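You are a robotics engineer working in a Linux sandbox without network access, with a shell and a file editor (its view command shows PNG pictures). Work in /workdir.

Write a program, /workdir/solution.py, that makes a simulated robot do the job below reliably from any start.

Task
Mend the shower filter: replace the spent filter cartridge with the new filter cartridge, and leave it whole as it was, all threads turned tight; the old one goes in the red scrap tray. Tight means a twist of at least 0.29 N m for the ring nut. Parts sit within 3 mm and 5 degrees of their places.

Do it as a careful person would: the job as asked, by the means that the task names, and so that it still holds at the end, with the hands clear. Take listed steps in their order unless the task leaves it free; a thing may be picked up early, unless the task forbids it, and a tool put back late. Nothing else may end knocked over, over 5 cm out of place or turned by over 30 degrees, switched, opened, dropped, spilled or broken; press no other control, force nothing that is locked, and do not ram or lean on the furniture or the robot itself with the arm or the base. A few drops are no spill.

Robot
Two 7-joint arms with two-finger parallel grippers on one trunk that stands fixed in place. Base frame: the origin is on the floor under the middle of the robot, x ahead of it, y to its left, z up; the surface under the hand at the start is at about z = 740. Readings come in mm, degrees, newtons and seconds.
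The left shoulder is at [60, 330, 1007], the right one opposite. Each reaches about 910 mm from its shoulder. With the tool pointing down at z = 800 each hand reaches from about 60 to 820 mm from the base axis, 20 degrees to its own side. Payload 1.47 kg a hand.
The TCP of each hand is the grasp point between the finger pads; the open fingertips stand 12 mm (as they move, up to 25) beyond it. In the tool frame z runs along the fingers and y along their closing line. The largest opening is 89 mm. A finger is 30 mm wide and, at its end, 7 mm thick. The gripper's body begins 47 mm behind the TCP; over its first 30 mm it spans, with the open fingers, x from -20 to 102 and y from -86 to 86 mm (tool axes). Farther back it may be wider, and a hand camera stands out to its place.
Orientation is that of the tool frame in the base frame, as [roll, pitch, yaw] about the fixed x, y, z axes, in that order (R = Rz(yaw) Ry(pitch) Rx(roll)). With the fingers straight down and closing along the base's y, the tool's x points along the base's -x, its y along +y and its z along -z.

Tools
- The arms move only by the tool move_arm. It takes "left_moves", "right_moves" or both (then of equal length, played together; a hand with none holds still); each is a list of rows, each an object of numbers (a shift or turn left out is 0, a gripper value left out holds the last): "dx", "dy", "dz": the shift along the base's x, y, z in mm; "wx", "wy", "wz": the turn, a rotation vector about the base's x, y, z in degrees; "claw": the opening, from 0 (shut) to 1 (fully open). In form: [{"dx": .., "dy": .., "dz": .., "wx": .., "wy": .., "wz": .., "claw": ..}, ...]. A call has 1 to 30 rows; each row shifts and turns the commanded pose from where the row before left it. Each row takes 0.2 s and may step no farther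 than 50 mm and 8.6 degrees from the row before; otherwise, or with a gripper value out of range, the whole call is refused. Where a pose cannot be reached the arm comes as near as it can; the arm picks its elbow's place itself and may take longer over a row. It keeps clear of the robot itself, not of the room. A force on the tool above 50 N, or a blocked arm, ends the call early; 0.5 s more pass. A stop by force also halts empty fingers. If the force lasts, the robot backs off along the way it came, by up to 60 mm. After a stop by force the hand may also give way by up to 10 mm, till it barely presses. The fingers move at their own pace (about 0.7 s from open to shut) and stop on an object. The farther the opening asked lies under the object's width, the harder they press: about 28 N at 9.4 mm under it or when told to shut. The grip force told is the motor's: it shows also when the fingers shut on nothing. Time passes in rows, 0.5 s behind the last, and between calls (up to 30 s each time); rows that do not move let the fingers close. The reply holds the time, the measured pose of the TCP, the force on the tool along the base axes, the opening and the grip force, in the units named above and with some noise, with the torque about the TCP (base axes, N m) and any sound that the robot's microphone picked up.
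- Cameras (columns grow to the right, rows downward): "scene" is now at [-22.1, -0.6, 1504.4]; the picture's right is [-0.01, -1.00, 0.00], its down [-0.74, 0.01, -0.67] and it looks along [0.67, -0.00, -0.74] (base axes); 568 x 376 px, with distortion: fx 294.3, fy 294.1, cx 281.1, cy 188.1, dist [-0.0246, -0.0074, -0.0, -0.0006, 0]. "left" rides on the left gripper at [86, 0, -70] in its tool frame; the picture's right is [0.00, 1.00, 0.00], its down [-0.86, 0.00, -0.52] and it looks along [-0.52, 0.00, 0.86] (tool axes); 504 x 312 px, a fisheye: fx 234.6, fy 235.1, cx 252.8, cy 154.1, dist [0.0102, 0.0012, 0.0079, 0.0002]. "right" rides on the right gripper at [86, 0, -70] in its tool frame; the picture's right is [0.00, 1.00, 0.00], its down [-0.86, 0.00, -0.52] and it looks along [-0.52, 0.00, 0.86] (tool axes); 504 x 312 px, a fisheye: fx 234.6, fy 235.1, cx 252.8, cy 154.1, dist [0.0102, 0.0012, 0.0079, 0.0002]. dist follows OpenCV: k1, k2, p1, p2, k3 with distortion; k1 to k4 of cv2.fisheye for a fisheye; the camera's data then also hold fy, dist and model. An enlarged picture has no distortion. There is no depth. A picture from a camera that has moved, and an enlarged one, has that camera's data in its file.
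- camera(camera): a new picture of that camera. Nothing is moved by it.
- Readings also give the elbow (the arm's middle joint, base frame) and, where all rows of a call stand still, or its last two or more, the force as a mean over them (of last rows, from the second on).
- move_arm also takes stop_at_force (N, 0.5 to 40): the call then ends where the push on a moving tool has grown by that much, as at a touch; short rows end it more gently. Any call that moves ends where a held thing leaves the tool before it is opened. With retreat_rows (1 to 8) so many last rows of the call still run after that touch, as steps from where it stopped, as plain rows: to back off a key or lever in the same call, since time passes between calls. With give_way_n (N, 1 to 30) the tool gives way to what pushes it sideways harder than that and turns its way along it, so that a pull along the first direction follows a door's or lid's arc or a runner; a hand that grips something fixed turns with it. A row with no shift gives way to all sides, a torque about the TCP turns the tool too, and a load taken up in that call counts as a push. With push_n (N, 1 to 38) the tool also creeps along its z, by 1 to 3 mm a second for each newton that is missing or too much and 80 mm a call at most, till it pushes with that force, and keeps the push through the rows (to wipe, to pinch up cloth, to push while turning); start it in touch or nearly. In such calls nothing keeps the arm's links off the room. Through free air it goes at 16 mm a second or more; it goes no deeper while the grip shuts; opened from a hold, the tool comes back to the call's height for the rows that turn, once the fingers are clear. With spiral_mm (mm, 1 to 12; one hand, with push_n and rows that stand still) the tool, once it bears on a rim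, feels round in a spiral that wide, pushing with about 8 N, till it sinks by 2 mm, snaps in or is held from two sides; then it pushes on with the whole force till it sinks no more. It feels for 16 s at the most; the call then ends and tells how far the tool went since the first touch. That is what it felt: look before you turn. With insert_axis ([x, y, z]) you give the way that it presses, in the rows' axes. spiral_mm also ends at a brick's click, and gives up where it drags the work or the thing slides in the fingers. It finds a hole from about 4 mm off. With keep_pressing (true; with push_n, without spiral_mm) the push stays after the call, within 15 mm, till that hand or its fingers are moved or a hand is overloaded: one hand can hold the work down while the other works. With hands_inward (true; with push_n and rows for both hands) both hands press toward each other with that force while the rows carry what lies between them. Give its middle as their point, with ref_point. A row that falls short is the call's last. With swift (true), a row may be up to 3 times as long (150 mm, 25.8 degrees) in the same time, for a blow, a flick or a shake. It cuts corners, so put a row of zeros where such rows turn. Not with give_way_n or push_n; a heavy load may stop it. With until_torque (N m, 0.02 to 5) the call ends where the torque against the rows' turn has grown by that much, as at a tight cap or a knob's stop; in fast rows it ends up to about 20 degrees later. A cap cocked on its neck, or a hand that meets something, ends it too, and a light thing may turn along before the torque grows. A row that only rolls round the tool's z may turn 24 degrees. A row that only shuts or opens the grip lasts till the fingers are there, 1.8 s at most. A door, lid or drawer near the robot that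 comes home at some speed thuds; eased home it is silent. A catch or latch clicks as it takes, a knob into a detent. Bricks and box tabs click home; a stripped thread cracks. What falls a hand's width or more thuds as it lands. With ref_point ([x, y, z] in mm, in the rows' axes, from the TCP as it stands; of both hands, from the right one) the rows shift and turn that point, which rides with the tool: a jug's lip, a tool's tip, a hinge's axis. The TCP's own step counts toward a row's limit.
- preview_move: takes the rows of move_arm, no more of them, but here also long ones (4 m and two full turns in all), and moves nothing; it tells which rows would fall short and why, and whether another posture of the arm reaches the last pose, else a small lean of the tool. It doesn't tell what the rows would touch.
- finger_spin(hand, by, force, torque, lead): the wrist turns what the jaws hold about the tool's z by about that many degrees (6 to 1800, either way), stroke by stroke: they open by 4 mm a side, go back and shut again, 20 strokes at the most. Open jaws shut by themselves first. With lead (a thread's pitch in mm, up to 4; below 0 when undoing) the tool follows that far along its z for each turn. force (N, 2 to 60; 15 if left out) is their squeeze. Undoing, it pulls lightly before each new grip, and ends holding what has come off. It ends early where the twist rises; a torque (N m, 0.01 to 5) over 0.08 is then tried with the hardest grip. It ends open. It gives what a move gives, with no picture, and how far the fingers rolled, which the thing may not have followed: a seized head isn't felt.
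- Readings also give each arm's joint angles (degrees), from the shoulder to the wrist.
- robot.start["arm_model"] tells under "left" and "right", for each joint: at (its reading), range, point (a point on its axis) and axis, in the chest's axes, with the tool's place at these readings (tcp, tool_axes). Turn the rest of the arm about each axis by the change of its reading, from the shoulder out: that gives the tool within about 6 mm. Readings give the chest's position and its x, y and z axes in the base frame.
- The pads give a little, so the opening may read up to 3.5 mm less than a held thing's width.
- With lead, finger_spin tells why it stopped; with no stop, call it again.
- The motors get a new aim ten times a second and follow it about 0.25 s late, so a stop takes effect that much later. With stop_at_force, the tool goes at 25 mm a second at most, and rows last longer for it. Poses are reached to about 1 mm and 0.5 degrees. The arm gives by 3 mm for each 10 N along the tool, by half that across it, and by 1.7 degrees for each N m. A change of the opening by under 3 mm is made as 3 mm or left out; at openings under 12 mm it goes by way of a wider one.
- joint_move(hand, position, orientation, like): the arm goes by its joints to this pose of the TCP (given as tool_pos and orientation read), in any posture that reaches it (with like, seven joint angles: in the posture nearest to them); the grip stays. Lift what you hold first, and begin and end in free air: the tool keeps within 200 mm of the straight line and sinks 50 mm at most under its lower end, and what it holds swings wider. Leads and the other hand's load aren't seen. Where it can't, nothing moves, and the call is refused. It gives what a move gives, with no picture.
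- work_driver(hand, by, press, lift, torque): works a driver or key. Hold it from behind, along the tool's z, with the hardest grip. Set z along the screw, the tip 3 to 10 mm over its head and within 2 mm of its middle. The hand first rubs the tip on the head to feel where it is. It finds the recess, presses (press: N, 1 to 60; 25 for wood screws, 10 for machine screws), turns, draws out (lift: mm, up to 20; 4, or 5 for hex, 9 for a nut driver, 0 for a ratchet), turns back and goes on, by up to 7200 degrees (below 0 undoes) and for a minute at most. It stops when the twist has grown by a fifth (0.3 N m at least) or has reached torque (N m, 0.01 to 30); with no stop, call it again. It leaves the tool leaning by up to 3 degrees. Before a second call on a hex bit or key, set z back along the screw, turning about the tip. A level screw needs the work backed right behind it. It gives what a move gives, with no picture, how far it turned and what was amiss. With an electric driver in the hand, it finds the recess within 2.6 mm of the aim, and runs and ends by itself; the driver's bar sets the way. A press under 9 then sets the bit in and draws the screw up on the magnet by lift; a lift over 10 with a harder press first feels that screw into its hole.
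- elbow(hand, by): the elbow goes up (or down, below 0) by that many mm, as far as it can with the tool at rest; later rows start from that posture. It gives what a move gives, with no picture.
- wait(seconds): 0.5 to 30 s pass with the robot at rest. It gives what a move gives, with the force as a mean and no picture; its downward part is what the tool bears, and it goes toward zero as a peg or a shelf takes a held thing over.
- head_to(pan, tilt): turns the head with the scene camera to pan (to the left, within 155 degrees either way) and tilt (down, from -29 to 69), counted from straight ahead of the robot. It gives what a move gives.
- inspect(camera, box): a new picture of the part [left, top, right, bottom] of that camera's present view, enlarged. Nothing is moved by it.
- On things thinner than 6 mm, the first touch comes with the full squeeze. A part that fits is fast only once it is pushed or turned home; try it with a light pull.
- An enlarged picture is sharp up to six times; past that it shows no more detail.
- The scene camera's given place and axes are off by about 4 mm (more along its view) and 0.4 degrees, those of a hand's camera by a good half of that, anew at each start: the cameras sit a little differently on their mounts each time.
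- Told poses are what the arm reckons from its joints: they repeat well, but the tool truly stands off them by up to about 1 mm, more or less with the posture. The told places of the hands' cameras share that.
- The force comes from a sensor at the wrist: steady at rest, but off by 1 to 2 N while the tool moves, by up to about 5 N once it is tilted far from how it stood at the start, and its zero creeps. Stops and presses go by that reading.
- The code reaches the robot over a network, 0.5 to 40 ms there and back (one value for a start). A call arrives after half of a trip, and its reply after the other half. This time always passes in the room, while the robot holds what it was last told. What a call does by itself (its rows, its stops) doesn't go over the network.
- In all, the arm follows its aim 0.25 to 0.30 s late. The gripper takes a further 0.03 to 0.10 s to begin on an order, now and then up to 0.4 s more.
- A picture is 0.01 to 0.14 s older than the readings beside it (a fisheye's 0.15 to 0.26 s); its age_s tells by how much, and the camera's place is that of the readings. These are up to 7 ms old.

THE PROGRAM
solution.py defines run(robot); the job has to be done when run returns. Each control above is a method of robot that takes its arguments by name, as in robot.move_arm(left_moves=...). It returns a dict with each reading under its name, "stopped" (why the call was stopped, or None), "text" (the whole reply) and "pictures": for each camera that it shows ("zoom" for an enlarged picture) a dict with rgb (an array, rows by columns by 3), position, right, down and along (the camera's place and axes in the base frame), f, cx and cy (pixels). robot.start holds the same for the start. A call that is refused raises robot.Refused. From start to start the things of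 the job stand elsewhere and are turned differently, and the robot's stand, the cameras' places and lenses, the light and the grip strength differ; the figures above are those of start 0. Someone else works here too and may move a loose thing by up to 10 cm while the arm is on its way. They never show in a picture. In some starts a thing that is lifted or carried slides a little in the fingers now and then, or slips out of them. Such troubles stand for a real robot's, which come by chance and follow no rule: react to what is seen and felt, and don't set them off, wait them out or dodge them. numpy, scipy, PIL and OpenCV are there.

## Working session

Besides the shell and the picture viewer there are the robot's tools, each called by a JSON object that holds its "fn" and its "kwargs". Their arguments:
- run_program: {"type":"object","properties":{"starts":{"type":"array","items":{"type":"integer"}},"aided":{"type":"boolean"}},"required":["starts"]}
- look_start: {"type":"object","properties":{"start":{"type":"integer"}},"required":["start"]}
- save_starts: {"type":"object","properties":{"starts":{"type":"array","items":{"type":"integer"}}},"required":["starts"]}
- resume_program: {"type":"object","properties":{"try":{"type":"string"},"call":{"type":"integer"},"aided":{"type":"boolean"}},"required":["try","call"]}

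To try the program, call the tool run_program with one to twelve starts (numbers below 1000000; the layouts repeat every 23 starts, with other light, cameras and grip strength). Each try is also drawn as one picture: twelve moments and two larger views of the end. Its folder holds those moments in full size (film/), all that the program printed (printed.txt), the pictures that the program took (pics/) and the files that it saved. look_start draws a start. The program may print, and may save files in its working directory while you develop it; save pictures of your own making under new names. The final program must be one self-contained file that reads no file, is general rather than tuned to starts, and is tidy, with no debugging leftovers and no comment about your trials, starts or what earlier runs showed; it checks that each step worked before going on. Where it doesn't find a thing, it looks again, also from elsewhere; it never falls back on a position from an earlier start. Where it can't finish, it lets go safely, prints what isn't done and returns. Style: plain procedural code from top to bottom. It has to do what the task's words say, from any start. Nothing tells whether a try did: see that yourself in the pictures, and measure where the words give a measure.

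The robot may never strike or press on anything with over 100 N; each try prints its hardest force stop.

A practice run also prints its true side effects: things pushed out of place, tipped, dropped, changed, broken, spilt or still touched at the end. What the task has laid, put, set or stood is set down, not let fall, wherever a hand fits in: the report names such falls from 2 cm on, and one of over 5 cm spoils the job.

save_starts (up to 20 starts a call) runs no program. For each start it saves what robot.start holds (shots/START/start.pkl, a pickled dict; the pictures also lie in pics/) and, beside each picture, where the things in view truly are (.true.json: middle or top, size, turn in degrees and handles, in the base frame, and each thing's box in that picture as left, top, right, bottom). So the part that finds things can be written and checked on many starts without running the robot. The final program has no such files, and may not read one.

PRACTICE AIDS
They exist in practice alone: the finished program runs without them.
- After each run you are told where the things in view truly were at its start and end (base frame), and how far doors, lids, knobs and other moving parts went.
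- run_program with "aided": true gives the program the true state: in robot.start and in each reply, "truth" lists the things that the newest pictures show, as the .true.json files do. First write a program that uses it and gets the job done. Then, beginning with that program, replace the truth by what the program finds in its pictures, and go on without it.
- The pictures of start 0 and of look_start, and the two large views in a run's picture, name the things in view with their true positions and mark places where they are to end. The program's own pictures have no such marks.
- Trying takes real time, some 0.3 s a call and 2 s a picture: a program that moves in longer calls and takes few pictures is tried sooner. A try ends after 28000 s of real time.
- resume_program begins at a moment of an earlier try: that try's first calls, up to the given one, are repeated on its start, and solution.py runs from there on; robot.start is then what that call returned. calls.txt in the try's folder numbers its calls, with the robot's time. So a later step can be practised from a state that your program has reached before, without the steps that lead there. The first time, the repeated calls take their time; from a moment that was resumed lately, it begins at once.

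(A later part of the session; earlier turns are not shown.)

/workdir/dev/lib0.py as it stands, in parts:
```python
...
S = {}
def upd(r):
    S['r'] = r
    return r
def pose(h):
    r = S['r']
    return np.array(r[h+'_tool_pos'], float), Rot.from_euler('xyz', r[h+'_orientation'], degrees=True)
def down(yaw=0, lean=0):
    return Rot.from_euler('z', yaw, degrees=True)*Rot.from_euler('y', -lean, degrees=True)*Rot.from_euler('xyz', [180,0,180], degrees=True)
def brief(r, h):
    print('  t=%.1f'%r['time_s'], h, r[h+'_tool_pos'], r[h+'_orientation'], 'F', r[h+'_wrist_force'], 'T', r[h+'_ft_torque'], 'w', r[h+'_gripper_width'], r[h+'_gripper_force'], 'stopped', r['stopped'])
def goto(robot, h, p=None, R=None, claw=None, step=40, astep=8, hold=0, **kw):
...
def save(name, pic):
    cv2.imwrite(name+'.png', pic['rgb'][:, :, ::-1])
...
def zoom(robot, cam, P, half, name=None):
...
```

```bash
cd /workdir/runs/004_start12; grep -E "^  t=|right_joint|right_elbow" printed.txt | cut -c1-200 | head -22; python3 -c "
import cv2,numpy as np
R=lambda n:cv2.resize(cv2.imread(n+'.png'),(568,377))
cv2.imwrite('/workdir/m0.png',np.vstack([np.hstack([R('sc1'),R('sc2'),R('sc3')]),np.hstack([R('h1')[::-1,::-1],R('h2')[::-1,::-1],R('h3')[::-1,::-1]])]))
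"
```

```text
  t=2.2 left [350.2, 399.8, 1049.7] [-179.8, -0.1, -180.0] F [-0.4, 0.0, 0.0] T [-0.03, -0.07, -0.01] w 88.8 0.1 stopped None
  t=5.0 right [575.1, -70.1, 902.0] [-179.8, 45.0, 160.3] F [0.7, 0.9, 0.3] T [-0.09, 0.09, -0.12] w 88.8 0.0 stopped None
  t=9.8 right [601.7, -78.4, 820.9] [-179.8, 45.0, 160.3] F [0.5, 0.8, 0.4] T [-0.07, 0.08, -0.09] w 88.8 0.1 stopped None
  t=12.5 right [648.6, -97.1, 800.5] [179.5, 44.8, 159.3] F [0.6, 1.0, 0.4] T [-0.09, 0.09, -0.11] w 70.8 0.0 stopped None
right_joint angles: [64.1, 42.5, -43.3, 111.4, -49.2, 11.0, -76.5]
right_elbow: [191.0, -142.0, 1197.0]
  t=13.7 right [649.8, -97.3, 801.3] [-179.8, 45.0, 160.2] F [0.6, 0.9, 0.4] T [-0.09, 0.09, -0.11] w 70.8 0.0 stopped None
  t=15.1 right [649.8, -97.3, 801.3] [-179.8, 45.0, 160.2] F [0.5, 1.0, 0.4] T [-0.09, 0.09, -0.11] w 62.0 0.1 stopped None
  t=16.5 right [649.8, -96.8, 801.4] [-179.9, 45.0, 160.2] F [1.1, 2.2, 0.6] T [-0.05, 0.07, -0.1] w 58.0 1.9 stopped None
  t=17.8 right [649.7, -96.8, 801.5] [-179.9, 45.0, 160.2] F [0.2, 1.3, 0.6] T [0.01, -0.08, -0.03] w 58.0 26.4 stopped None
  t=19.0 right [649.7, -96.8, 801.5] [-179.9, 45.0, 160.2] F [0.3, 1.0, 0.3] T [0.11, -0.09, 0.01] w 58.0 26.7 stopped None
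  t=20.4 right [649.7, -97.0, 801.5] [-179.9, 45.0, 161.8] F [1.0, 1.4, 0.4] T [-0.12, 0.09, -0.05] w 58.0 25.9 stopped None
  t=21.8 right [649.5, -97.4, 801.5] [-179.9, 45.0, 164.2] F [0.8, 1.0, 0.7] T [-0.06, 0.08, -0.11] w 58.0 26.0 stopped None
  t=23.2 right [649.5, -97.7, 801.5] [-179.9, 45.0, 165.9] F [0.6, 1.1, 0.5] T [-0.13, 0.05, -0.16] w 58.0 26.0 stopped None
  t=24.5 right [649.4, -97.8, 801.5] [-179.9, 45.0, 168.0] F [0.4, 0.8, 0.5] T [-0.09, 0.08, -0.1] w 58.0 26.1 stopped None
  t=25.9 right [649.2, -99.2, 801.5] [-179.9, 45.0, 176.1] F [0.8, 1.0, 0.5] T [0.0, 0.13, -0.07] w 58.0 25.8 stopped None
  t=27.2 right [649.0, -100.4, 801.6] [-179.9, 45.0, -176.0] F [1.3, 0.3, 0.6] T [0.08, 0.2, -0.09] w 58.0 25.5 stopped None
  t=28.6 right [649.2, -101.8, 801.7] [-179.9, 45.0, -168.0] F [0.6, 0.4, 0.5] T [-0.16, 0.05, -0.11] w 58.0 25.9 stopped None
  t=30.0 right [649.6, -103.1, 801.6] [-179.9, 45.0, -159.9] F [1.1, 0.6, 0.5] T [0.0, 0.1, -0.08] w 58.0 26.4 stopped None
  t=31.3 right [650.1, -104.2, 801.5] [-179.9, 45.0, -152.1] F [0.1, 0.9, 1.2] T [-0.35, 0.03, -0.15] w 58.0 25.7 stopped None
  t=32.7 right [650.8, -105.2, 801.5] [-179.9, 45.0, -144.0] F [2.4, 1.1, 0.7] T [-0.33, 0.03, -0.13] w 58.0 25.6 stopped None
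  t=34.0 right [651.8, -106.5, 801.6] [-179.9, 45.0, -135.8] F [0.0, 1.0, 0.7] T [-0.18, 0.06, -0.12] w 58.0 25.9 stopped None
```

View /workdir/m0.png

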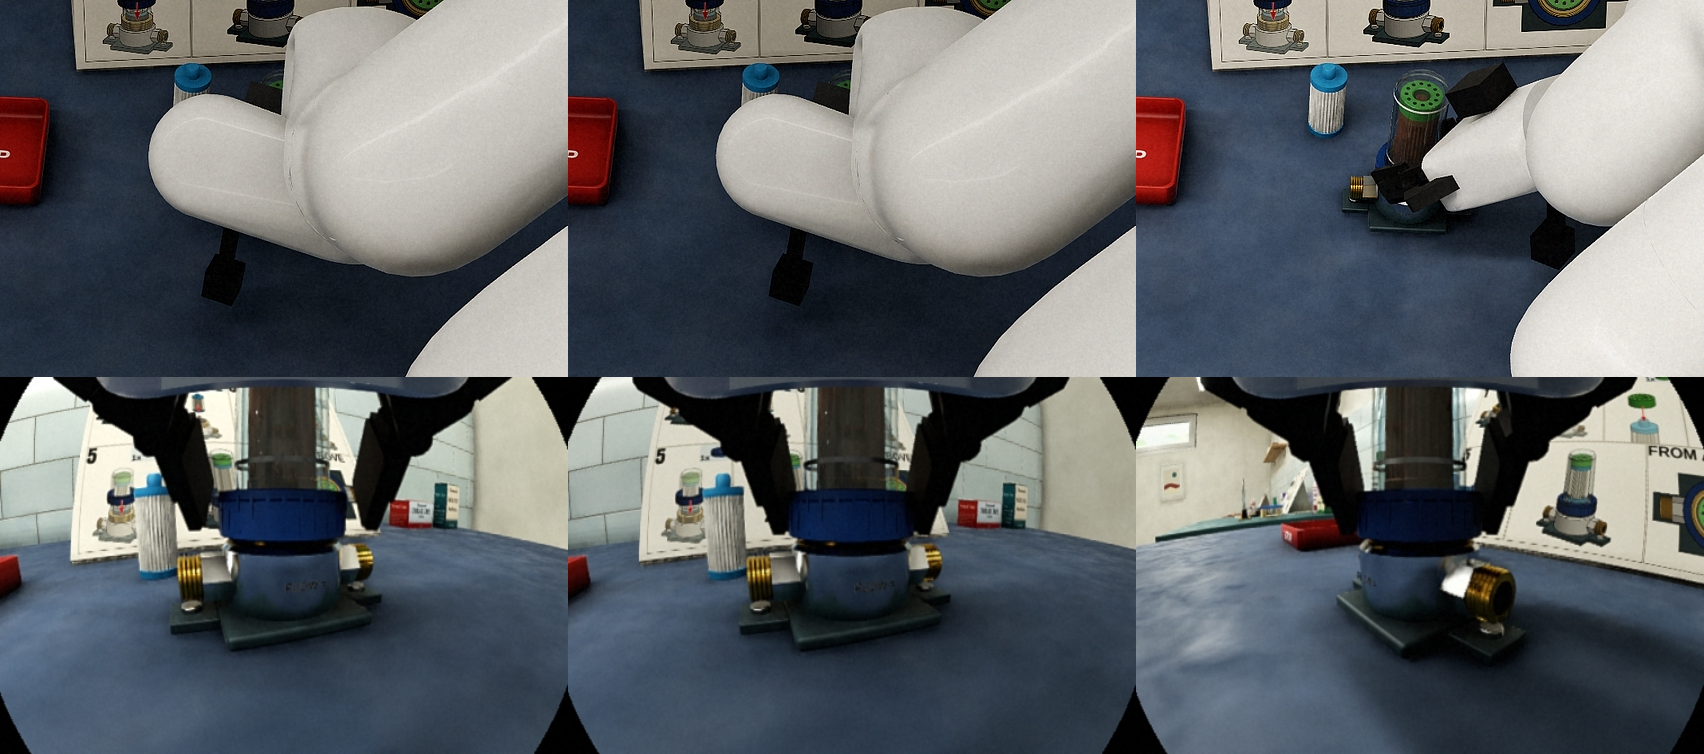

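View /workdir/runs/004_start12/film.png

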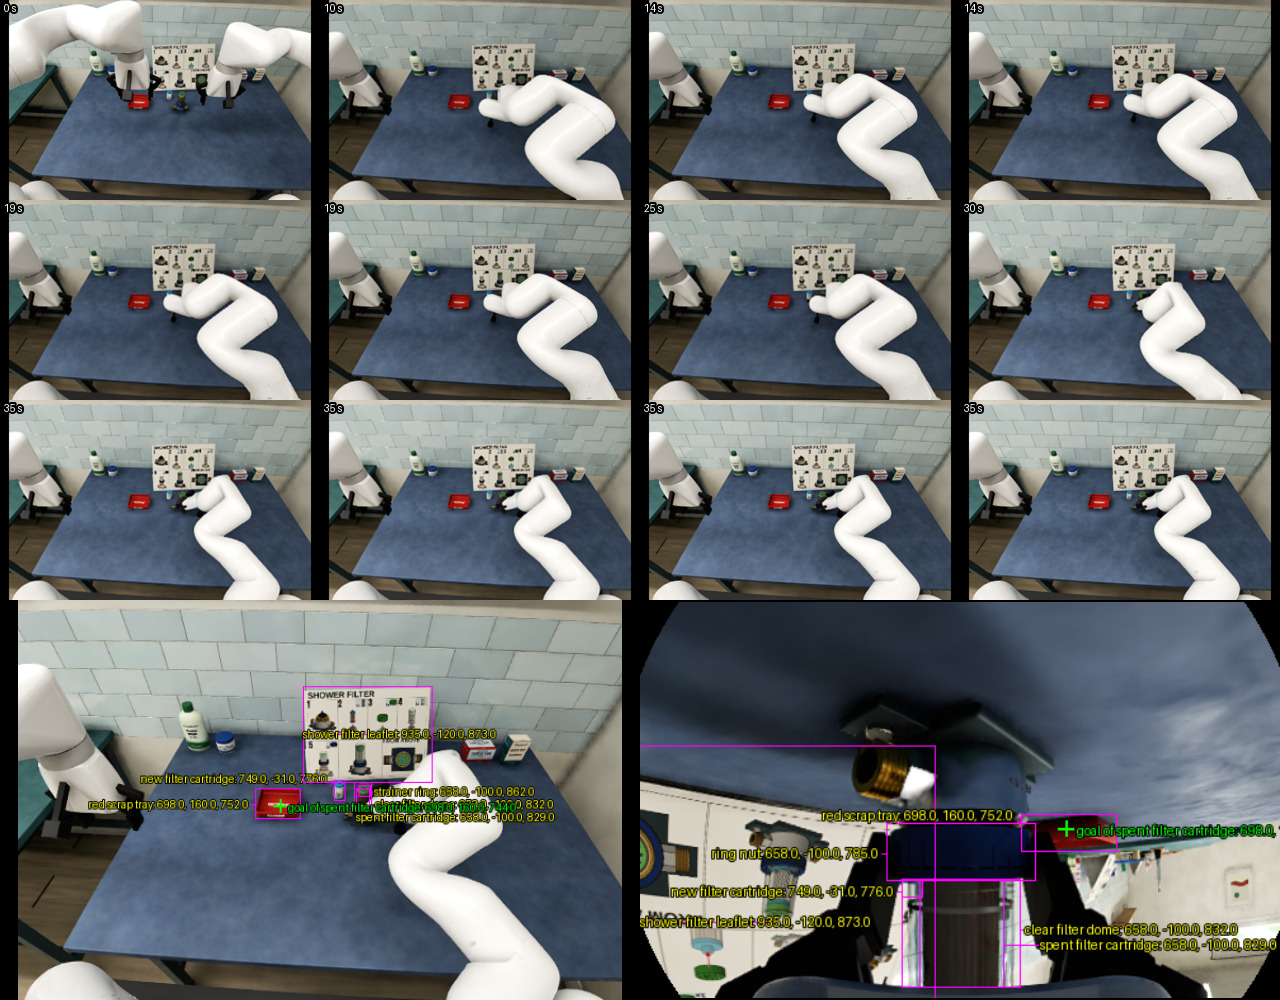

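```bash
cd /workdir; cat >> dev/lib0.py <<'EOF'
def tr(robot, cam=None, names=('ring nut','clear filter dome','strainer ring','spent filter cartridge','new filter cartridge')):
    r = robot.camera(camera=cam) if cam else S['r']
    print('     truth:', [(x['name'][:9], x['centre'], x['yaw'], x['tilt']) for x in r['truth'] if x['name'] in names])
    return r
def rows(robot, h, rs, **kw):
    r = upd(robot.move_arm(**{h+'_moves': rs}, **kw)); brief(r, h)
    extra = [l for l in r['text'].split('\n') if not l.startswith(('left_','right_','time_s','chest','head pan','left joints','right joints'))]
    if extra: print('     text:', extra)
    return r
Z = {'dx': 0}
def uvec(az): return np.array([np.cos(np.radians(az)), np.sin(np.radians(az)), 0])
def swing(robot, h, C, deg, rise=0, step=6, hold=2, **kw):
    n = int(np.ceil(abs(deg)/step)); p, _ = pose(h)
    return rows(robot, h, [{'wz': deg/n, 'dz': rise/n}]*n+[Z]*hold, ref_point=[C[0]-p[0], C[1]-p[1], 0], **kw)
def claw(robot, h, w):
    return rows(robot, h, [{'claw': w/89}, Z, Z])
EOF
cat > dev/e3.py <<'EOF'
def run(robot):
    upd(robot.start)
    C = np.array([658,-100,0.])
    goto(robot, 'left', [350, 400, 1050], down())
    az, lean = -20, 45
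    u = uvec(az)
    R = down(az, lean)
    G = C - 8*u + [0,0,799]
    goto(robot, 'right', G-80*u+[0,0,100], R)
    goto(robot, 'right', G-50*u+[0,0,20], R, hold=2)
    r = goto(robot, 'right', G, R, stop_at_force=4, claw=0.8, hold=3)
    for i in range(12):
        claw(robot, 'right', 40)
        r = swing(robot, 'right', C, 90, 0.5)
        print(r['right_joint angles'])
        r = tr(robot, 'right'); save('h%02d'%i, r['pictures']['right'])
        z0 = pose('right')[0][2]
        r = rows(robot, 'right', [{'dz': 1}]*2+[Z]*3)
        r = rows(robot, 'right', [{'dz': 1}]*2+[Z]*3)
        tr(robot, 'right')
        if r['right_mean force'][2] > -3: break
        r = rows(robot, 'right', [{'dz': -2}]*2+[Z]*2)
        claw(robot, 'right', 70)
        swing(robot, 'right', C, -90, step=8)
EOF
cat dev/lib0.py dev/e3.py > solution.py
```

```text
(no output)
```

{"fn": "run_program", "kwargs": {"starts": [12], "aided": true}}

```text
start 12: the program ran to its end; ended at 138 s after 82 calls; force stops 0; side effects: sf ring is still touched; picture: runs/005_start12/film.png
truly, at the start (base frame, mm): new filter cartridge middle [749.0, -31.0, 776.0], turned -149.0 degrees; strainer ring middle [658.0, -100.0, 862.0], turned -90.0 degrees; clear filter dome middle [658.0, -100.0, 832.0], turned -90.0 degrees; ring nut middle [658.0, -100.0, 785.0], turned -90.0 degrees; spent filter cartridge middle [658.0, -100.0, 829.0], turned -90.0 degrees; scrap top [698.0, 160.0, 744.0], turned -90.0 degrees
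truly, at the end (base frame, mm): new filter cartridge middle [749.0, -31.0, 776.0], turned -149.0 degrees; strainer ring middle [658.0, -100.0, 862.0], turned -90.0 degrees; clear filter dome middle [658.0, -100.0, 832.0], turned -90.0 degrees; ring nut middle [658.0, -100.0, 788.0], turned -6.0 degrees; spent filter cartridge middle [658.0, -100.0, 829.0], turned -90.0 degrees; scrap top [698.0, 160.0, 744.0], turned -90.0 degrees; shower filter leaflet middle [935.0, -120.0, 873.0], turned -83.0 degrees; red scrap tray middle [698.0, 160.0, 752.0], turned -90.0 degrees
0, -94.5, 798.8] [-180.0, 45.1, 159.9] F [0.4, 0.7, 0.4] T [-0.1, 0.11, -0.12] w 57.6 27.8 stopped None
  t=120.5 right [653.2, -114.4, 799.1] [179.8, 44.8, -110.2] F [4.8, -0.1, 1.3] T [-0.14, 0.04, -0.11] w 57.6 28.1 stopped None
[32.1, 77.3, -62.1, 70.0, -68.4, -82.5, -111.8]
     truth: [('new filte', [749.0, -31.0, 776.0], -149.0, 0), ('strainer ', [658.0, -100.0, 862.0], -90.0, 0), ('clear fil', [658.0, -100.0, 832.0], -90.0, 0), ('ring nut', [658.0, -100.0, 788.0], -95.0, 0), ('spent fil', [658.0, -100.0, 829.0], -90.0, 0)]
  t=122.1 right [653.2, -114.4, 799.1] [179.8, 44.8, -110.2] F [3.0, 0.2, -0.1] T [-0.13, -0.01, -0.12] w 57.6 27.9 stopped None
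  t=123.7 right [653.2, -114.4, 799.1] [179.7, 44.7, -110.2] F [4.0, 0.5, -3.2] T [-0.13, -0.03, -0.07] w 57.6 27.7 stopped None
     truth: [('new filte', [749.0, -31.0, 776.0], -149.0, 0), ('strainer ', [658.0, -100.0, 862.0], -90.0, 0), ('clear fil', [658.0, -100.0, 832.0], -90.0, 0), ('ring nut', [658.0, -100.0, 788.0], -95.0, 0), ('spent fil', [658.0, -100.0, 829.0], -90.0, 0)]
  t=125.1 right [653.2, -114.4, 799.1] [179.7, 44.8, -110.2] F [2.9, 0.0, 1.6] T [-0.14, 0.05, -0.08] w 57.6 28.0 stopped None
  t=126.4 right [652.5, -113.8, 798.6] [-179.7, 45.0, -109.7] F [0.0, 0.7, 0.6] T [-0.13, 0.03, -0.03] w 69.6 0.1 stopped None
  t=129.8 right [644.1, -94.5, 799.1] [179.7, 44.9, 159.8] F [0.5, 0.8, 0.4] T [-0.06, 0.09, -0.09] w 69.6 0.0 stopped None
  t=131.2 right [644.1, -94.6, 799.1] [179.8, 44.9, 159.9] F [0.4, 0.5, 0.6] T [-0.1, 0.09, -0.1] w 57.6 27.8 stopped None
  t=135.1 right [652.9, -114.5, 799.3] [-180.0, 45.1, -110.2] F [4.2, -0.2, 2.8] T [-0.09, 0.18, -0.13] w 57.2 28.0 stopped None
[32.5, 77.7, -62.8, 70.4, -67.4, -83.0, -112.0]
     truth: [('new filte', [749.0, -31.0, 776.0], -149.0, 0), ('strainer ', [658.0, -100.0, 862.0], -90.0, 0), ('clear fil', [658.0, -100.0, 832.0], -90.0, 0), ('ring nut', [658.0, -100.0, 788.0], -6.0, 0), ('spent fil', [658.0, -100.0, 829.0], -90.0, 0)]
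  t=136.7 right [652.9, -114.5, 799.3] [-180.0, 45.1, -110.2] F [3.0, 0.4, 0.0] T [-0.08, 0.11, -0.07] w 57.2 28.5 stopped None
  t=138.3 right [652.9, -114.4, 799.3] [-180.0, 45.0, -110.3] F [3.6, -0.5, -2.8] T [-0.07, 0.09, -0.04] w 57.2 28.2 stopped None
     truth: [('new filte', [749.0, -31.0, 776.0], -149.0, 0), ('strainer ', [658.0, -100.0, 862.0], -90.0, 0), ('clear fil', [658.0, -100.0, 832.0], -90.0, 0), ('ring nut', [658.0, -100.0, 788.0], -6.0, 0), ('spent fil', [658.0, -100.0, 829.0], -90.0, 0)]
```

```bash
cd /workdir/runs/005_start12; sed -E "s/\('new filte[^)]*\), //; s/\('strainer[^)]*\), //; s/\('clear fil[^)]*\), //; s/, \('spent[^)]*\)//; s/ stopped None//" printed.txt | cut -c1-150 | sed -n '4,24p'; grep -o "'ring nut[^)]*" printed.txt | uniq; python3 -c "
import cv2,numpy as np
R=lambda n:cv2.resize(cv2.imread('h%02d.png'%n)[::-1,::-1][60:230,150:350],None,fx=2,fy=2)
cv2.imwrite('/workdir/m0.png',np.vstack([np.hstack([R(0),R(2),R(4),R(5)]),np.hstack([R(6),R(8),R(10),R(11)])]))
"
```

```text
  t=10.7 right [650.2, -98.0, 798.6] [-179.9, 45.0, 160.1] F [0.6, 1.0, 0.4] T [-0.09, 0.09, -0.11] w 70.8 0.1
  t=12.0 right [650.3, -96.8, 798.7] [-180.0, 45.0, 160.1] F [1.8, 3.5, 0.5] T [0.17, -0.06, -0.02] w 58.0 28.9
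  t=16.0 right [655.3, -108.3, 799.1] [180.0, 45.0, -109.9] F [-0.3, 1.5, 1.8] T [-0.11, 0.03, 0.02] w 58.0 27.4
[30.4, 74.8, -56.8, 68.9, -72.8, -79.0, -112.3]
     truth: [('ring nut', [658.0, -100.0, 785.0], 0.0, 0)]
  t=17.6 right [655.3, -108.3, 799.1] [-179.9, 44.8, -109.9] F [0.5, 0.2, -2.3] T [0.05, 0.13, 0.0] w 58.0 27.7
  t=19.1 right [655.3, -108.2, 799.2] [180.0, 44.7, -109.9] F [-1.4, -0.2, -7.7] T [-0.28, 0.02, 0.02] w 58.0 27.7
     truth: [('ring nut', [658.0, -100.0, 785.0], 0.0, 0)]
  t=20.5 right [655.3, -108.3, 799.1] [-179.9, 44.8, -109.8] F [-1.8, -1.4, 0.5] T [-0.14, 0.15, 0.01] w 58.0 27.9
  t=21.9 right [655.1, -108.8, 798.6] [180.0, 44.8, -109.8] F [0.0, 0.9, 0.4] T [-0.13, 0.03, -0.04] w 70.0 0.0
  t=25.3 right [648.8, -96.5, 798.8] [179.9, 45.1, 159.9] F [0.6, 0.9, 0.5] T [-0.07, 0.1, -0.11] w 70.0 0.1
  t=26.6 right [648.8, -96.3, 798.8] [179.8, 45.1, 159.9] F [0.9, 1.7, 0.3] T [-0.07, 0.07, -0.11] w 58.0 28.0
  t=30.6 right [654.9, -109.4, 798.8] [179.9, 44.9, -110.2] F [0.7, 1.3, 1.6] T [-0.12, 0.05, 0.0] w 58.0 27.9
[31.7, 76.7, -60.6, 69.2, -69.5, -81.2, -111.5]
     truth: [('ring nut', [658.0, -100.0, 786.0], 90.0, 0)]
  t=32.2 right [654.9, -109.4, 798.8] [179.9, 44.8, -110.3] F [0.3, 0.1, -5.1] T [-0.02, 0.09, -0.02] w 58.0 28.2
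  t=33.7 right [654.9, -109.4, 798.9] [179.8, 44.7, -110.3] F [-0.4, -0.8, -12.9] T [-0.14, 0.08, -0.01] w 58.0 27.9
     truth: [('ring nut', [658.0, -100.0, 786.0], 90.0, 0)]
  t=35.1 right [654.9, -109.4, 798.8] [179.8, 44.7, -110.2] F [-2.4, -1.5, -1.2] T [-0.36, 0.15, -0.07] w 58.0 28.2
  t=36.5 right [654.9, -109.4, 798.9] [-179.6, 44.9, -109.8] F [0.0, 0.8, 0.5] T [-0.13, 0.04, -0.03] w 70.0 0.0
  t=39.8 right [648.2, -97.4, 798.7] [179.9, 45.1, 159.8] F [0.6, 1.0, 0.4] T [-0.09, 0.09, -0.12] w 70.0 0.1
'ring nut', [658.0, -100.0, 785.0], 0.0, 0
'ring nut', [658.0, -100.0, 786.0], 90.0, 0
'ring nut', [658.0, -100.0, 786.0], 179.0, 0
'ring nut', [658.0, -100.0, 786.0], -91.0, 0
'ring nut', [658.0, -100.0, 786.0], -92.0, 0
'ring nut', [658.0, -100.0, 787.0], -2.0, 0
'ring nut', [658.0, -100.0, 787.0], 86.0, 0
'ring nut', [658.0, -100.0, 787.0], 175.0, 0
'ring nut', [658.0, -100.0, 788.0], -95.0, 0
'ring nut', [658.0, -100.0, 788.0], -6.0, 0[ WARN:0@0.032] global loadsave.cpp:275 findDecoder imread_('h10.png'): can't open/read file: check file path/integrity
Traceback (most recent call last):
  File "<string>", line 4, in <module>
    cv2.imwrite('/workdir/m0.png',np.vstack([np.hstack([R(0),R(2),R(4),R(5)]),np.hstack([R(6),R(8),R(10),R(11)])]))
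                                                                                                   ~^^^^
  File "<string>", line 3, in <lambda>
    R=lambda n:cv2.resize(cv2.imread('h%02d.png'%n)[::-1,::-1][60:230,150:350],None,fx=2,fy=2)
                          ~~~~~~~~~~~~~~~~~~~~~~~~~^^^^^^^^^^^
TypeError: 'NoneType' object is not subscriptable
```

View /workdir/m0.png

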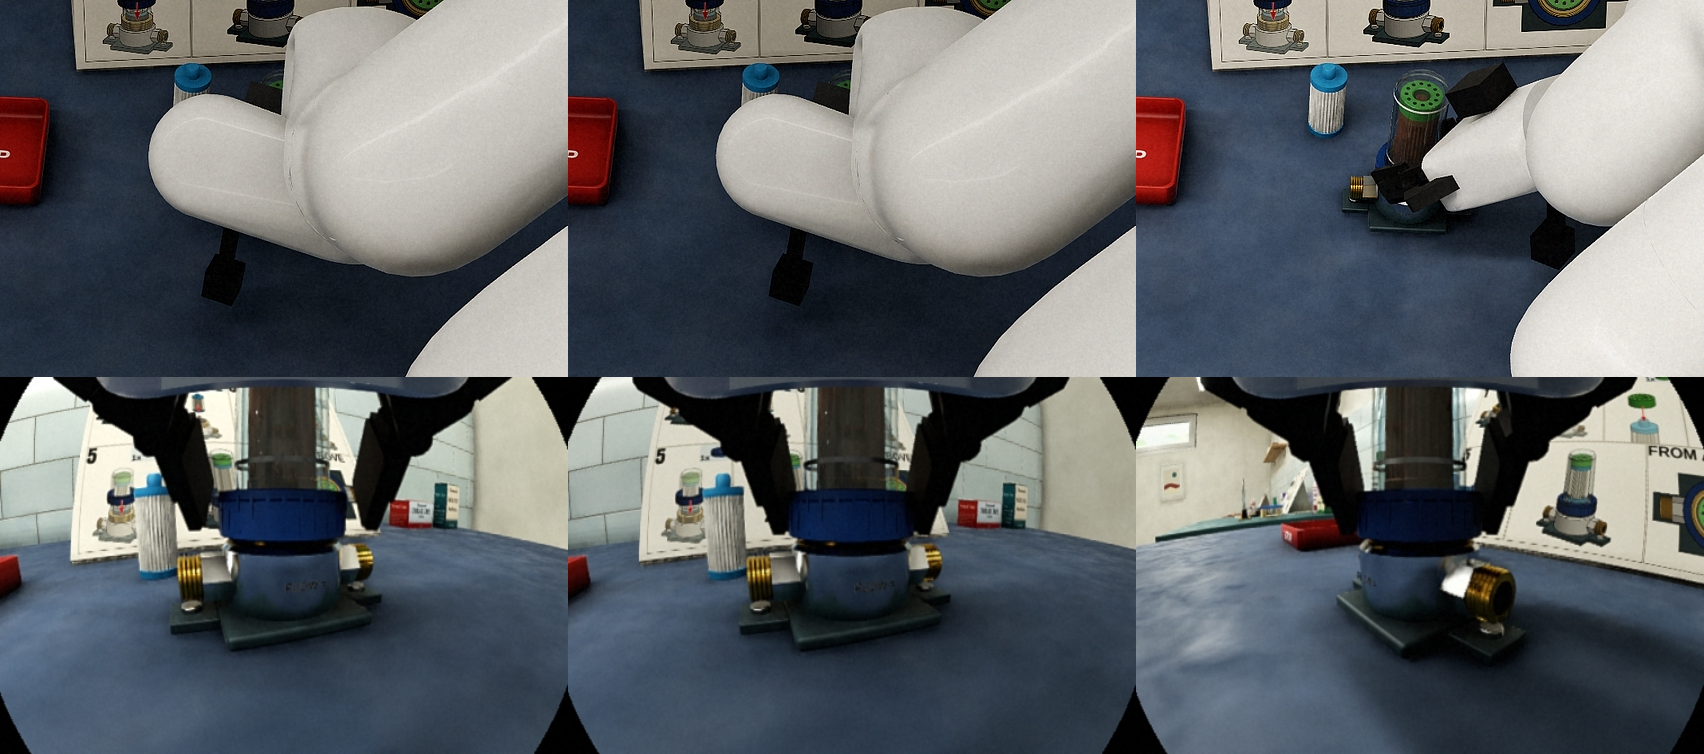

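```bash
cd /workdir; cat >> dev/lib0.py <<'EOF'
AIM = {}
def sync(h):
    AIM[h] = pose(h)
def path(robot, h, poses, claw=None, hold=2, quiet=False, **kw):
    if h not in AIM: sync(h)
    rs = []; p0, R0 = AIM[h]
    for p, R in poses:
        d = p-p0; w = (R*R0.inv()).as_rotvec(degrees=True)
        rs.append(dict(zip(('dx','dy','dz','wx','wy','wz'), map(float, np.r_[d, w])))); p0, R0 = p, R
    if claw is not None: rs[0]['claw'] = claw/89
    rs += [Z]*hold
    AIM[h] = p0, R0
    while rs:
        r = upd(robot.move_arm(**{h+'_moves': rs[:30]}, **kw)); rs = rs[30:]
        if r['stopped']: sync(h); break
    extra = [l for l in r['text'].split('\n') if not l.startswith(('left_','right_','time_s','chest','head pan','left joints','right joints'))]
    if not quiet or extra: brief(r, h)
    if extra: print('     text:', extra)
    return r
def line(robot, h, p=None, R=None, step=40, astep=8, **kw):
    if h not in AIM: sync(h)
    p0, R0 = AIM[h]
    p = p0 if p is None else np.array(p, float); R = R0 if R is None else R
    w = (R*R0.inv()).as_rotvec(degrees=True)
    n = max(1, int(np.ceil(np.linalg.norm(p-p0)/step)), int(np.ceil(np.linalg.norm(w)/astep)))
    return path(robot, h, [(p0+(p-p0)*k/n, Rot.from_rotvec(w*k/n, degrees=True)*R0) for k in range(1, n+1)], **kw)
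def shift(robot, h, d, **kw):
    if h not in AIM: sync(h)
    return line(robot, h, AIM[h][0]+d, **kw)
def arc(robot, h, C, deg, rise=0, astep=8, **kw):
    p0, R0 = AIM[h]; n = int(np.ceil(abs(deg)/astep)); C = np.array([C[0], C[1], 0.])
    ps = []
    for k in range(1, n+1):
        T = Rot.from_euler('z', deg*k/n, degrees=True)
        ps.append((C+T.apply(p0-C)+[0,0,rise*k/n], T*R0))
    return path(robot, h, ps, **kw)
EOF
cat > dev/e3.py <<'EOF'
def run(robot):
    upd(robot.start)
    C = np.array([658,-100,0.])
    line(robot, 'left', [350, 400, 1050], down())
    az, lean = -45, 45
    u = uvec(az); h = 'right'
    R = down(az, lean)
    G = C - 8*u + [0,0,799]
    line(robot, h, G-80*u+[0,0,100], R)
    line(robot, h, G-50*u+[0,0,20], R)
    line(robot, h, G, R, claw=70, step=10)
    for i in range(20):
        shift(robot, h, [0,0,0], claw=40, quiet=True)
        r = arc(robot, h, C, 120, 0.5)
        print(r['right_joint angles'])
        r = tr(robot, 'right', ['ring nut']); save('h%02d'%i, r['pictures']['right'])
        z0 = pose('right')[0][2]
        r = shift(robot, h, [0,0,3], hold=3)
        if pose(h)[0][2] - z0 > 1.5: break
        shift(robot, h, [0,0,-3], quiet=True)
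        shift(robot, h, [0,0,0], claw=70, quiet=True)
        r = arc(robot, h, C, -120, quiet=True)
    print(r['right_joint angles'])
    for i in range(4):
        r = shift(robot, h, [0,0,3], hold=3)
        r = tr(robot, 'right', ['ring nut', 'clear filter dome']); save('l%02d'%i, r['pictures']['right'])
EOF
cat dev/lib0.py dev/e3.py > solution.py
```

```text
(no output)
```

{"fn": "run_program", "kwargs": {"starts": [12], "aided": true}}

```text
start 12: the program ran to its end; ended at 249 s after 135 calls; force stops 0; side effects: sf ring is still touched; picture: runs/006_start12/film.png
truly, at the start (base frame, mm): new filter cartridge middle [749.0, -31.0, 776.0], turned -149.0 degrees; strainer ring middle [658.0, -100.0, 862.0], turned -90.0 degrees; clear filter dome middle [658.0, -100.0, 832.0], turned -90.0 degrees; ring nut middle [658.0, -100.0, 785.0], turned -90.0 degrees; spent filter cartridge middle [658.0, -100.0, 829.0], turned -90.0 degrees; scrap top [698.0, 160.0, 744.0], turned -90.0 degrees
truly, at the end (base frame, mm): new filter cartridge middle [749.0, -31.0, 776.0], turned -149.0 degrees; strainer ring middle [658.0, -100.0, 862.0], turned -90.0 degrees; clear filter dome middle [658.0, -100.0, 832.0], turned -90.0 degrees; ring nut middle [658.0, -99.0, 808.0], turned -91.0 degrees; spent filter cartridge middle [658.0, -100.0, 829.0], turned -90.0 degrees; scrap top [698.0, 160.0, 744.0], turned -90.0 degrees; shower filter leaflet middle [935.0, -120.0, 873.0], turned -83.0 degrees; red scrap tray middle [698.0, 160.0, 752.0], turned -90.0 degrees
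 -3.6] T [-0.09, 0.02, -0.12] w 57.2 28.8 stopped None
  t=201.3 right [656.2, -108.0, 800.0] [-180.0, 45.0, -104.7] F [2.7, -0.7, 1.2] T [-0.2, 0.04, -0.1] w 57.6 28.2 stopped None
[2.4, 66.0, -0.8, 56.2, -125.2, -57.0, -104.4]
     truth: [('ring nut', [658.0, -100.0, 792.0], -89.0, 0)]
  t=202.7 right [656.2, -108.0, 800.0] [-179.9, 44.9, -104.7] F [4.2, 0.0, -3.4] T [-0.14, -0.05, -0.08] w 57.6 27.6 stopped None
  t=214.8 right [656.3, -108.1, 799.9] [-180.0, 45.2, -104.9] F [3.2, -1.5, 0.7] T [-0.14, 0.07, -0.09] w 58.0 28.0 stopped None
[2.3, 65.9, -0.8, 56.7, -124.7, -56.8, -104.8]
     truth: [('ring nut', [658.0, -100.0, 792.0], 31.0, 0)]
  t=216.1 right [656.3, -108.1, 799.9] [179.9, 45.2, -104.9] F [4.4, -1.0, -2.2] T [-0.12, 0.03, -0.07] w 58.0 28.0 stopped None
  t=228.0 right [656.3, -108.7, 799.6] [179.7, 44.9, -105.3] F [3.0, -0.2, 0.6] T [0.02, 0.12, -0.06] w 57.2 27.4 stopped None
[2.6, 65.8, -1.3, 56.7, -124.5, -56.9, -104.4]
     truth: [('ring nut', [658.0, -100.0, 793.0], 150.0, 0)]
  t=229.4 right [656.3, -108.7, 799.6] [179.6, 44.8, -105.4] F [4.8, 0.7, -3.8] T [0.02, 0.08, -0.04] w 57.2 27.4 stopped None
  t=242.3 right [656.0, -107.9, 799.5] [179.8, 45.2, -105.0] F [0.4, 0.0, 0.7] T [-0.16, 0.05, -0.02] w 57.2 27.8 stopped None
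[2.5, 65.8, -1.2, 56.8, -124.3, -56.9, -104.9]
     truth: [('ring nut', [658.0, -99.0, 793.0], -91.0, 0)]
  t=243.7 right [655.9, -107.9, 802.6] [179.8, 45.2, -105.1] F [0.0, 0.8, 0.4] T [-0.15, 0.04, -0.02] w 57.2 27.9 stopped None
[2.5, 65.4, -1.2, 57.1, -124.3, -57.0, -104.7]
  t=245.1 right [656.3, -107.9, 805.7] [179.8, 45.2, -105.1] F [0.1, 0.8, 0.4] T [-0.15, 0.05, -0.01] w 57.2 27.4 stopped None
     truth: [('clear fil', [658.0, -100.0, 832.0], -90.0, 0), ('ring nut', [658.0, -99.0, 799.0], -91.0, 0)]
  t=246.4 right [656.0, -107.7, 807.7] [179.8, 45.2, -105.1] F [0.0, 0.8, 0.5] T [-0.15, 0.04, -0.02] w 57.2 28.2 stopped None
     truth: [('clear fil', [658.0, -100.0, 832.0], -90.0, 0), ('ring nut', [658.0, -99.0, 801.0], -91.0, 0)]
  t=247.8 right [656.3, -107.7, 810.9] [179.8, 45.2, -105.2] F [-0.1, 0.9, 0.4] T [-0.16, 0.02, -0.03] w 57.2 28.1 stopped None
     truth: [('clear fil', [658.0, -100.0, 832.0], -90.0, 0), ('ring nut', [658.0, -99.0, 805.0], -91.0, 0)]
  t=249.2 right [656.0, -107.6, 813.8] [179.8, 45.2, -105.2] F [0.0, 0.8, 0.4] T [-0.15, 0.04, -0.02] w 57.2 28.5 stopped None
     truth: [('clear fil', [658.0, -100.0, 832.0], -90.0, 0), ('ring nut', [658.0, -99.0, 808.0], -91.0, 0)]
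```

```bash
cd /workdir/runs/006_start12; grep -o "'ring nut[^)]*" printed.txt | tr '\n' ';'; grep text: printed.txt; sed -E "s/ stopped None//" printed.txt | cut -c1-150 | sed -n '4,12p';  python3 -c "
import cv2,numpy as np
R=lambda n:cv2.resize(cv2.imread('%s.png'%n)[::-1,::-1][60:230,150:350],None,fx=2,fy=2)
cv2.imwrite('/workdir/m0.png',np.vstack([np.hstack([R('h00'),R('h05'),R('h10'),R('h16')]),np.hstack([R('h17'),R('l00'),R('l02'),R('l03')])]))
"
```

```text
'ring nut', [658.0, -100.0, 785.0], 30.0, 0;'ring nut', [658.0, -100.0, 786.0], 150.0, 0;'ring nut', [658.0, -100.0, 786.0], -90.0, 0;'ring nut', [658.0, -100.0, 787.0], 30.0, 0;'ring nut', [658.0, -100.0, 787.0], 150.0, 0;'ring nut', [658.0, -100.0, 788.0], -90.0, 0;'ring nut', [658.0, -100.0, 788.0], 30.0, 0;'ring nut', [658.0, -100.0, 789.0], 151.0, 0;'ring nut', [658.0, -100.0, 789.0], -90.0, 0;'ring nut', [658.0, -100.0, 790.0], 30.0, 0;'ring nut', [658.0, -100.0, 790.0], 151.0, 0;'ring nut', [658.0, -100.0, 790.0], -90.0, 0;'ring nut', [658.0, -100.0, 791.0], 30.0, 0;'ring nut', [658.0, -100.0, 791.0], 151.0, 0;'ring nut', [658.0, -100.0, 792.0], -89.0, 0;'ring nut', [658.0, -100.0, 792.0], 31.0, 0;'ring nut', [658.0, -100.0, 793.0], 150.0, 0;'ring nut', [658.0, -99.0, 793.0], -91.0, 0;'ring nut', [658.0, -99.0, 799.0], -91.0, 0;'ring nut', [658.0, -99.0, 801.0], -91.0, 0;'ring nut', [658.0, -99.0, 805.0], -91.0, 0;'ring nut', [658.0, -99.0, 808.0], -91.0, 0;  t=8.9 right [652.6, -93.8, 799.1] [179.7, 45.0, 134.8] F [0.7, 0.7, 0.3] T [-0.06, 0.07, -0.09] w 70.0 0.1
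  t=14.2 right [656.3, -107.7, 799.4] [179.9, 44.8, -105.0] F [4.0, 1.1, 0.4] T [-0.14, 0.01, -0.11] w 58.0 27.8
[22.5, 73.7, -46.1, 58.8, -84.0, -76.2, -111.7]
     truth: [('ring nut', [658.0, -100.0, 785.0], 30.0, 0)]
  t=15.6 right [656.3, -107.7, 799.4] [179.9, 44.7, -105.0] F [5.2, 1.4, -4.9] T [0.05, -0.04, -0.06] w 58.0 28.3
  t=27.4 right [656.3, -107.7, 799.9] [-179.8, 44.8, -104.6] F [3.4, 1.1, 0.6] T [-0.06, -0.04, -0.04] w 57.6 27.5
[22.3, 73.2, -45.2, 59.1, -84.8, -75.7, -112.1]
     truth: [('ring nut', [658.0, -100.0, 786.0], 150.0, 0)]
  t=28.8 right [656.3, -107.7, 799.9] [-179.7, 44.8, -104.5] F [2.9, 1.3, -1.9] T [-0.1, -0.15, 0.0] w 57.6 28.1
```

View /workdir/m0.png

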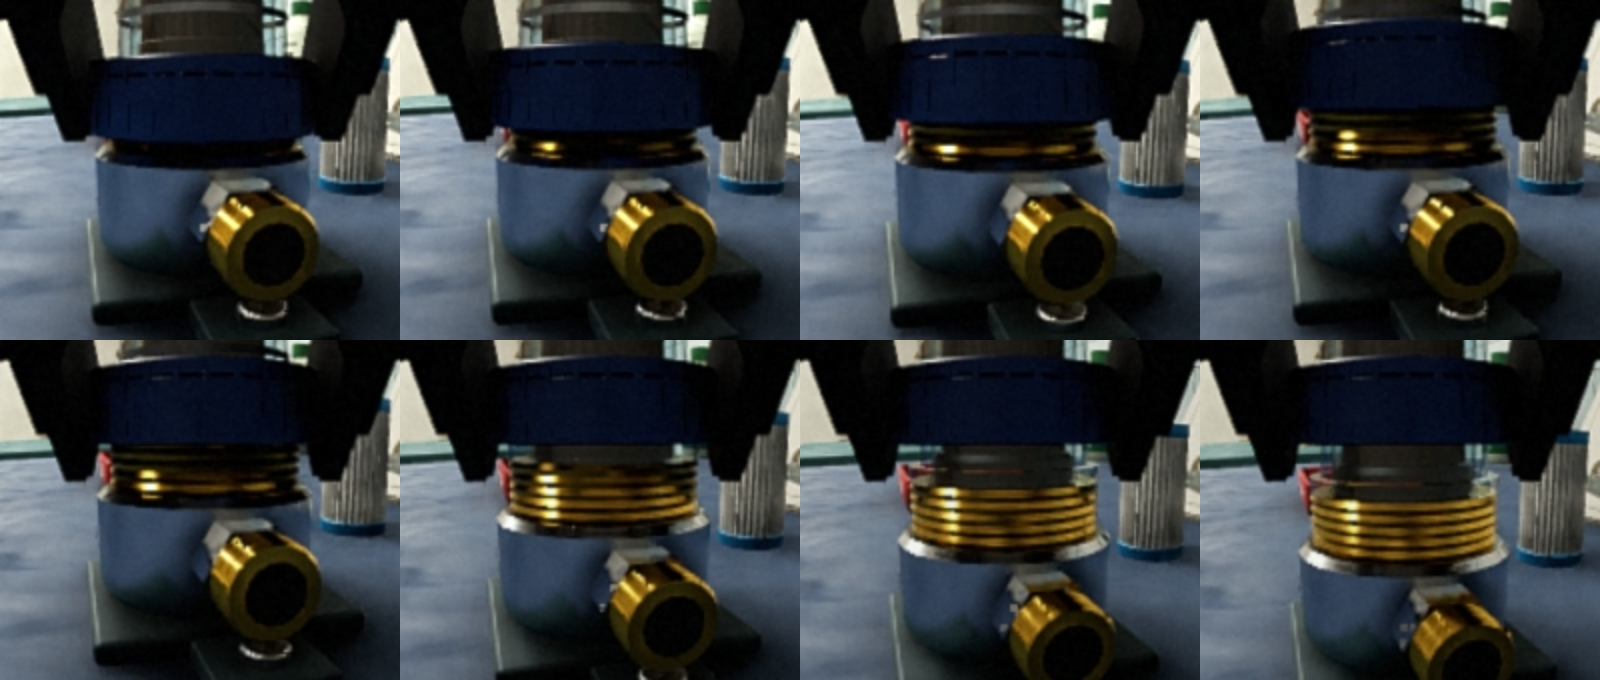

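```bash
cd /workdir; cat > dev/e4.py <<'EOF'
def look(robot, cam, name, names=('ring nut','clear filter dome','strainer ring','spent filter cartridge')):
    r = tr(robot, cam, names); save(name, r['pictures'][cam])
def run(robot):
    upd(robot.start); h = 'right'
    C = np.array([658,-100,0.])
    line(robot, 'left', [600, 0, 850], down(-40, 45))
    r = shift(robot, h, [0,0,-20], stop_at_force=3, step=1)
    look(robot, 'left', 'a0')
    shift(robot, h, [0,0,0], claw=75)
    look(robot, 'left', 'a1')
    shift(robot, h, -60*uvec(75)+[0,0,30])
    shift(robot, h, [0,0,120])
    line(robot, 'left', [570, 60, 860], down(-60, 45))
    line(robot, h, C+[0,0,940], down(20))
    look(robot, 'right', 'a2')
    line(robot, h, C+[0,0,868], step=20)
    shift(robot, h, [0,0,0], claw=30)
    for i in range(6):
        shift(robot, h, [0,0,2], hold=3)
    look(robot, 'left', 'a3')
    for i in range(3):
        shift(robot, h, [0,0,30], step=10)
        look(robot, 'left', 'a4%d'%i)
    shift(robot, h, [0,0,20], step=10)
    P = np.array([600,-280,0.])
    line(robot, h, P+[0,0,960], step=20)
    line(robot, h, P+[0,0,850], step=20)
    look(robot, 'right', 'a5')
    shift(robot, h, [0,0,-40], stop_at_force=4, step=2)
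    look(robot, 'scene', 'a6')
    shift(robot, h, [0,0,0], claw=75)
    shift(robot, h, [0,0,100])
    look(robot, 'right', 'a7')
    line(robot, h, C+[0,0,940], down(20))
    look(robot, 'right', 'a8')
    line(robot, h, C+[0,0,869+12], step=20, claw=50)
    shift(robot, h, [0,0,0], claw=20)
    look(robot, 'left', 'b0')
    for i in range(5):
        shift(robot, h, [0,0,2], hold=3)
    shift(robot, h, [0,0,20], hold=3)
    look(robot, 'left', 'b1')
    P = np.array([520,-150,0.])
    line(robot, h, P+[0,0,900], step=20)
    line(robot, h, P+[0,0,780], step=20)
    shift(robot, h, [0,0,-30], stop_at_force=4, step=2)
    shift(robot, h, [0,0,0], claw=60)
    shift(robot, h, [0,0,120])
    look(robot, 'right', 'b2')
    line(robot, h, C+[0,0,940], down(20))
    look(robot, 'right', 'b3')
    line(robot, h, C+[0,0,850], step=20, claw=50)
    shift(robot, h, [0,0,0], claw=20)
    for i in range(7):
        shift(robot, h, [0,0,2], hold=3)
    shift(robot, h, [0,0,30], hold=3)
    look(robot, 'left', 'b4')
    zoom(robot, 'left', C+[0,0,805], 60, 'b5')
    look(robot, 'right', 'b6')
EOF
cat dev/lib0.py dev/e4.py > solution.py
```

```text
(no output)
```

{"fn": "resume_program", "kwargs": {"try": "runs/006_start12", "call": 135, "aided": true}}

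```text
start 12: the program ran to its end; ended at 332 s after 68 calls; force stops 1, the hardest at 60 N; side effects: none; picture: runs/007_start12/film.png
truly, at the start (base frame, mm): new filter cartridge middle [749.0, -31.0, 776.0], turned -149.0 degrees; strainer ring middle [658.0, -100.0, 862.0], turned -90.0 degrees; clear filter dome middle [658.0, -100.0, 832.0], turned -90.0 degrees; ring nut middle [658.0, -100.0, 785.0], turned -90.0 degrees; spent filter cartridge middle [658.0, -100.0, 829.0], turned -90.0 degrees; scrap top [698.0, 160.0, 744.0], turned -90.0 degrees
truly, at the end (base frame, mm): new filter cartridge middle [749.0, -31.0, 776.0], turned -149.0 degrees; strainer ring middle [658.0, -100.0, 862.0], turned -87.0 degrees; clear filter dome middle [659.0, -100.0, 832.0], turned -88.0 degrees; ring nut middle [658.0, -100.0, 793.0], turned -88.0 degrees; spent filter cartridge middle [657.0, -100.0, 829.0], turned -90.0 degrees; scrap top [698.0, 160.0, 744.0], turned -90.0 degrees; red scrap tray middle [698.0, 160.0, 752.0], turned -90.0 degrees; shower filter leaflet middle [935.0, -120.0, 873.0], turned -83.0 degrees
ent fil', [657.0, -100.0, 829.0], -90.0, 0)]
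  t=319.5 right [597.5, -147.3, 829.9] [178.6, 3.6, -156.5] F [-0.2, 0.1, 0.4] T [-0.01, -0.01, 0.01] w 49.6 0.0 stopped None
     text: ['stops so far: 1, the hardest at 60 N']
  t=321.1 right [597.5, -147.3, 829.9] [178.6, 3.6, -156.5] F [0.0, 0.2, 0.3] T [-0.03, 0.01, 0.01] w 19.6 0.0 stopped None
     text: ['stops so far: 1, the hardest at 60 N']
  t=322.5 right [597.5, -147.5, 831.8] [178.6, 3.6, -156.5] F [-0.1, 0.1, 0.2] T [-0.01, -0.01, 0.0] w 19.6 0.0 stopped None
     text: ['stops so far: 1, the hardest at 60 N']
  t=323.8 right [597.6, -147.4, 833.5] [178.6, 3.6, -156.5] F [0.0, 0.2, 0.2] T [-0.03, 0.01, 0.0] w 19.6 0.1 stopped None
     text: ['stops so far: 1, the hardest at 60 N']
  t=325.2 right [597.4, -147.4, 835.7] [178.6, 3.6, -156.5] F [0.0, 0.2, 0.2] T [-0.02, 0.0, 0.0] w 19.6 0.1 stopped None
     text: ['stops so far: 1, the hardest at 60 N']
  t=326.6 right [597.4, -147.5, 837.8] [178.6, 3.6, -156.5] F [-0.1, 0.0, 0.3] T [-0.01, 0.0, 0.01] w 19.6 0.0 stopped None
     text: ['stops so far: 1, the hardest at 60 N']
  t=327.9 right [597.5, -147.6, 839.5] [178.6, 3.6, -156.5] F [-0.1, 0.2, 0.3] T [-0.04, -0.01, 0.01] w 19.6 0.1 stopped None
     text: ['stops so far: 1, the hardest at 60 N']
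  t=329.3 right [597.4, -147.5, 841.7] [178.6, 3.6, -156.5] F [-0.1, 0.2, 0.2] T [-0.02, 0.0, 0.0] w 19.6 0.1 stopped None
     text: ['stops so far: 1, the hardest at 60 N']
  t=330.6 right [597.3, -147.5, 843.6] [178.6, 3.6, -156.5] F [-0.2, 0.3, 0.2] T [-0.04, -0.02, 0.0] w 19.6 0.0 stopped None
     text: ['stops so far: 1, the hardest at 60 N']
  t=332.0 right [597.2, -147.0, 873.7] [178.6, 3.7, -156.5] F [-0.1, 0.2, 0.3] T [-0.03, -0.01, 0.0] w 19.6 0.1 stopped None
     text: ['stops so far: 1, the hardest at 60 N']
     truth: [('strainer ', [658.0, -100.0, 862.0], -87.0, 0), ('clear fil', [659.0, -100.0, 832.0], -88.0, 0), ('ring nut', [658.0, -100.0, 793.0], -88.0, 0), ('spent fil', [657.0, -100.0, 829.0], -90.0, 0)]
b5 [188, 114, 308, 234] {'position': array([515.9, 155.4, 850.8]), 'right': array([ 0.8644,  0.5027, -0.0043]), 'down': array([ 0.1246, -0.2059,  0.9706]), 'along': array([ 0.4871, -0.8396, -0.2407]), 'f': 927.0, 'cx': 272.9, 'cy': 165.5, 'age_s': 0.17, 'rgb': (504, 504, 3)}
     truth: [('strainer ', [658.0, -100.0, 862.0], -87.0, 0), ('clear fil', [659.0, -100.0, 832.0], -88.0, 0), ('ring nut', [658.0, -100.0, 793.0], -88.0, 0), ('spent fil', [657.0, -100.0, 829.0], -90.0, 0)]
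```

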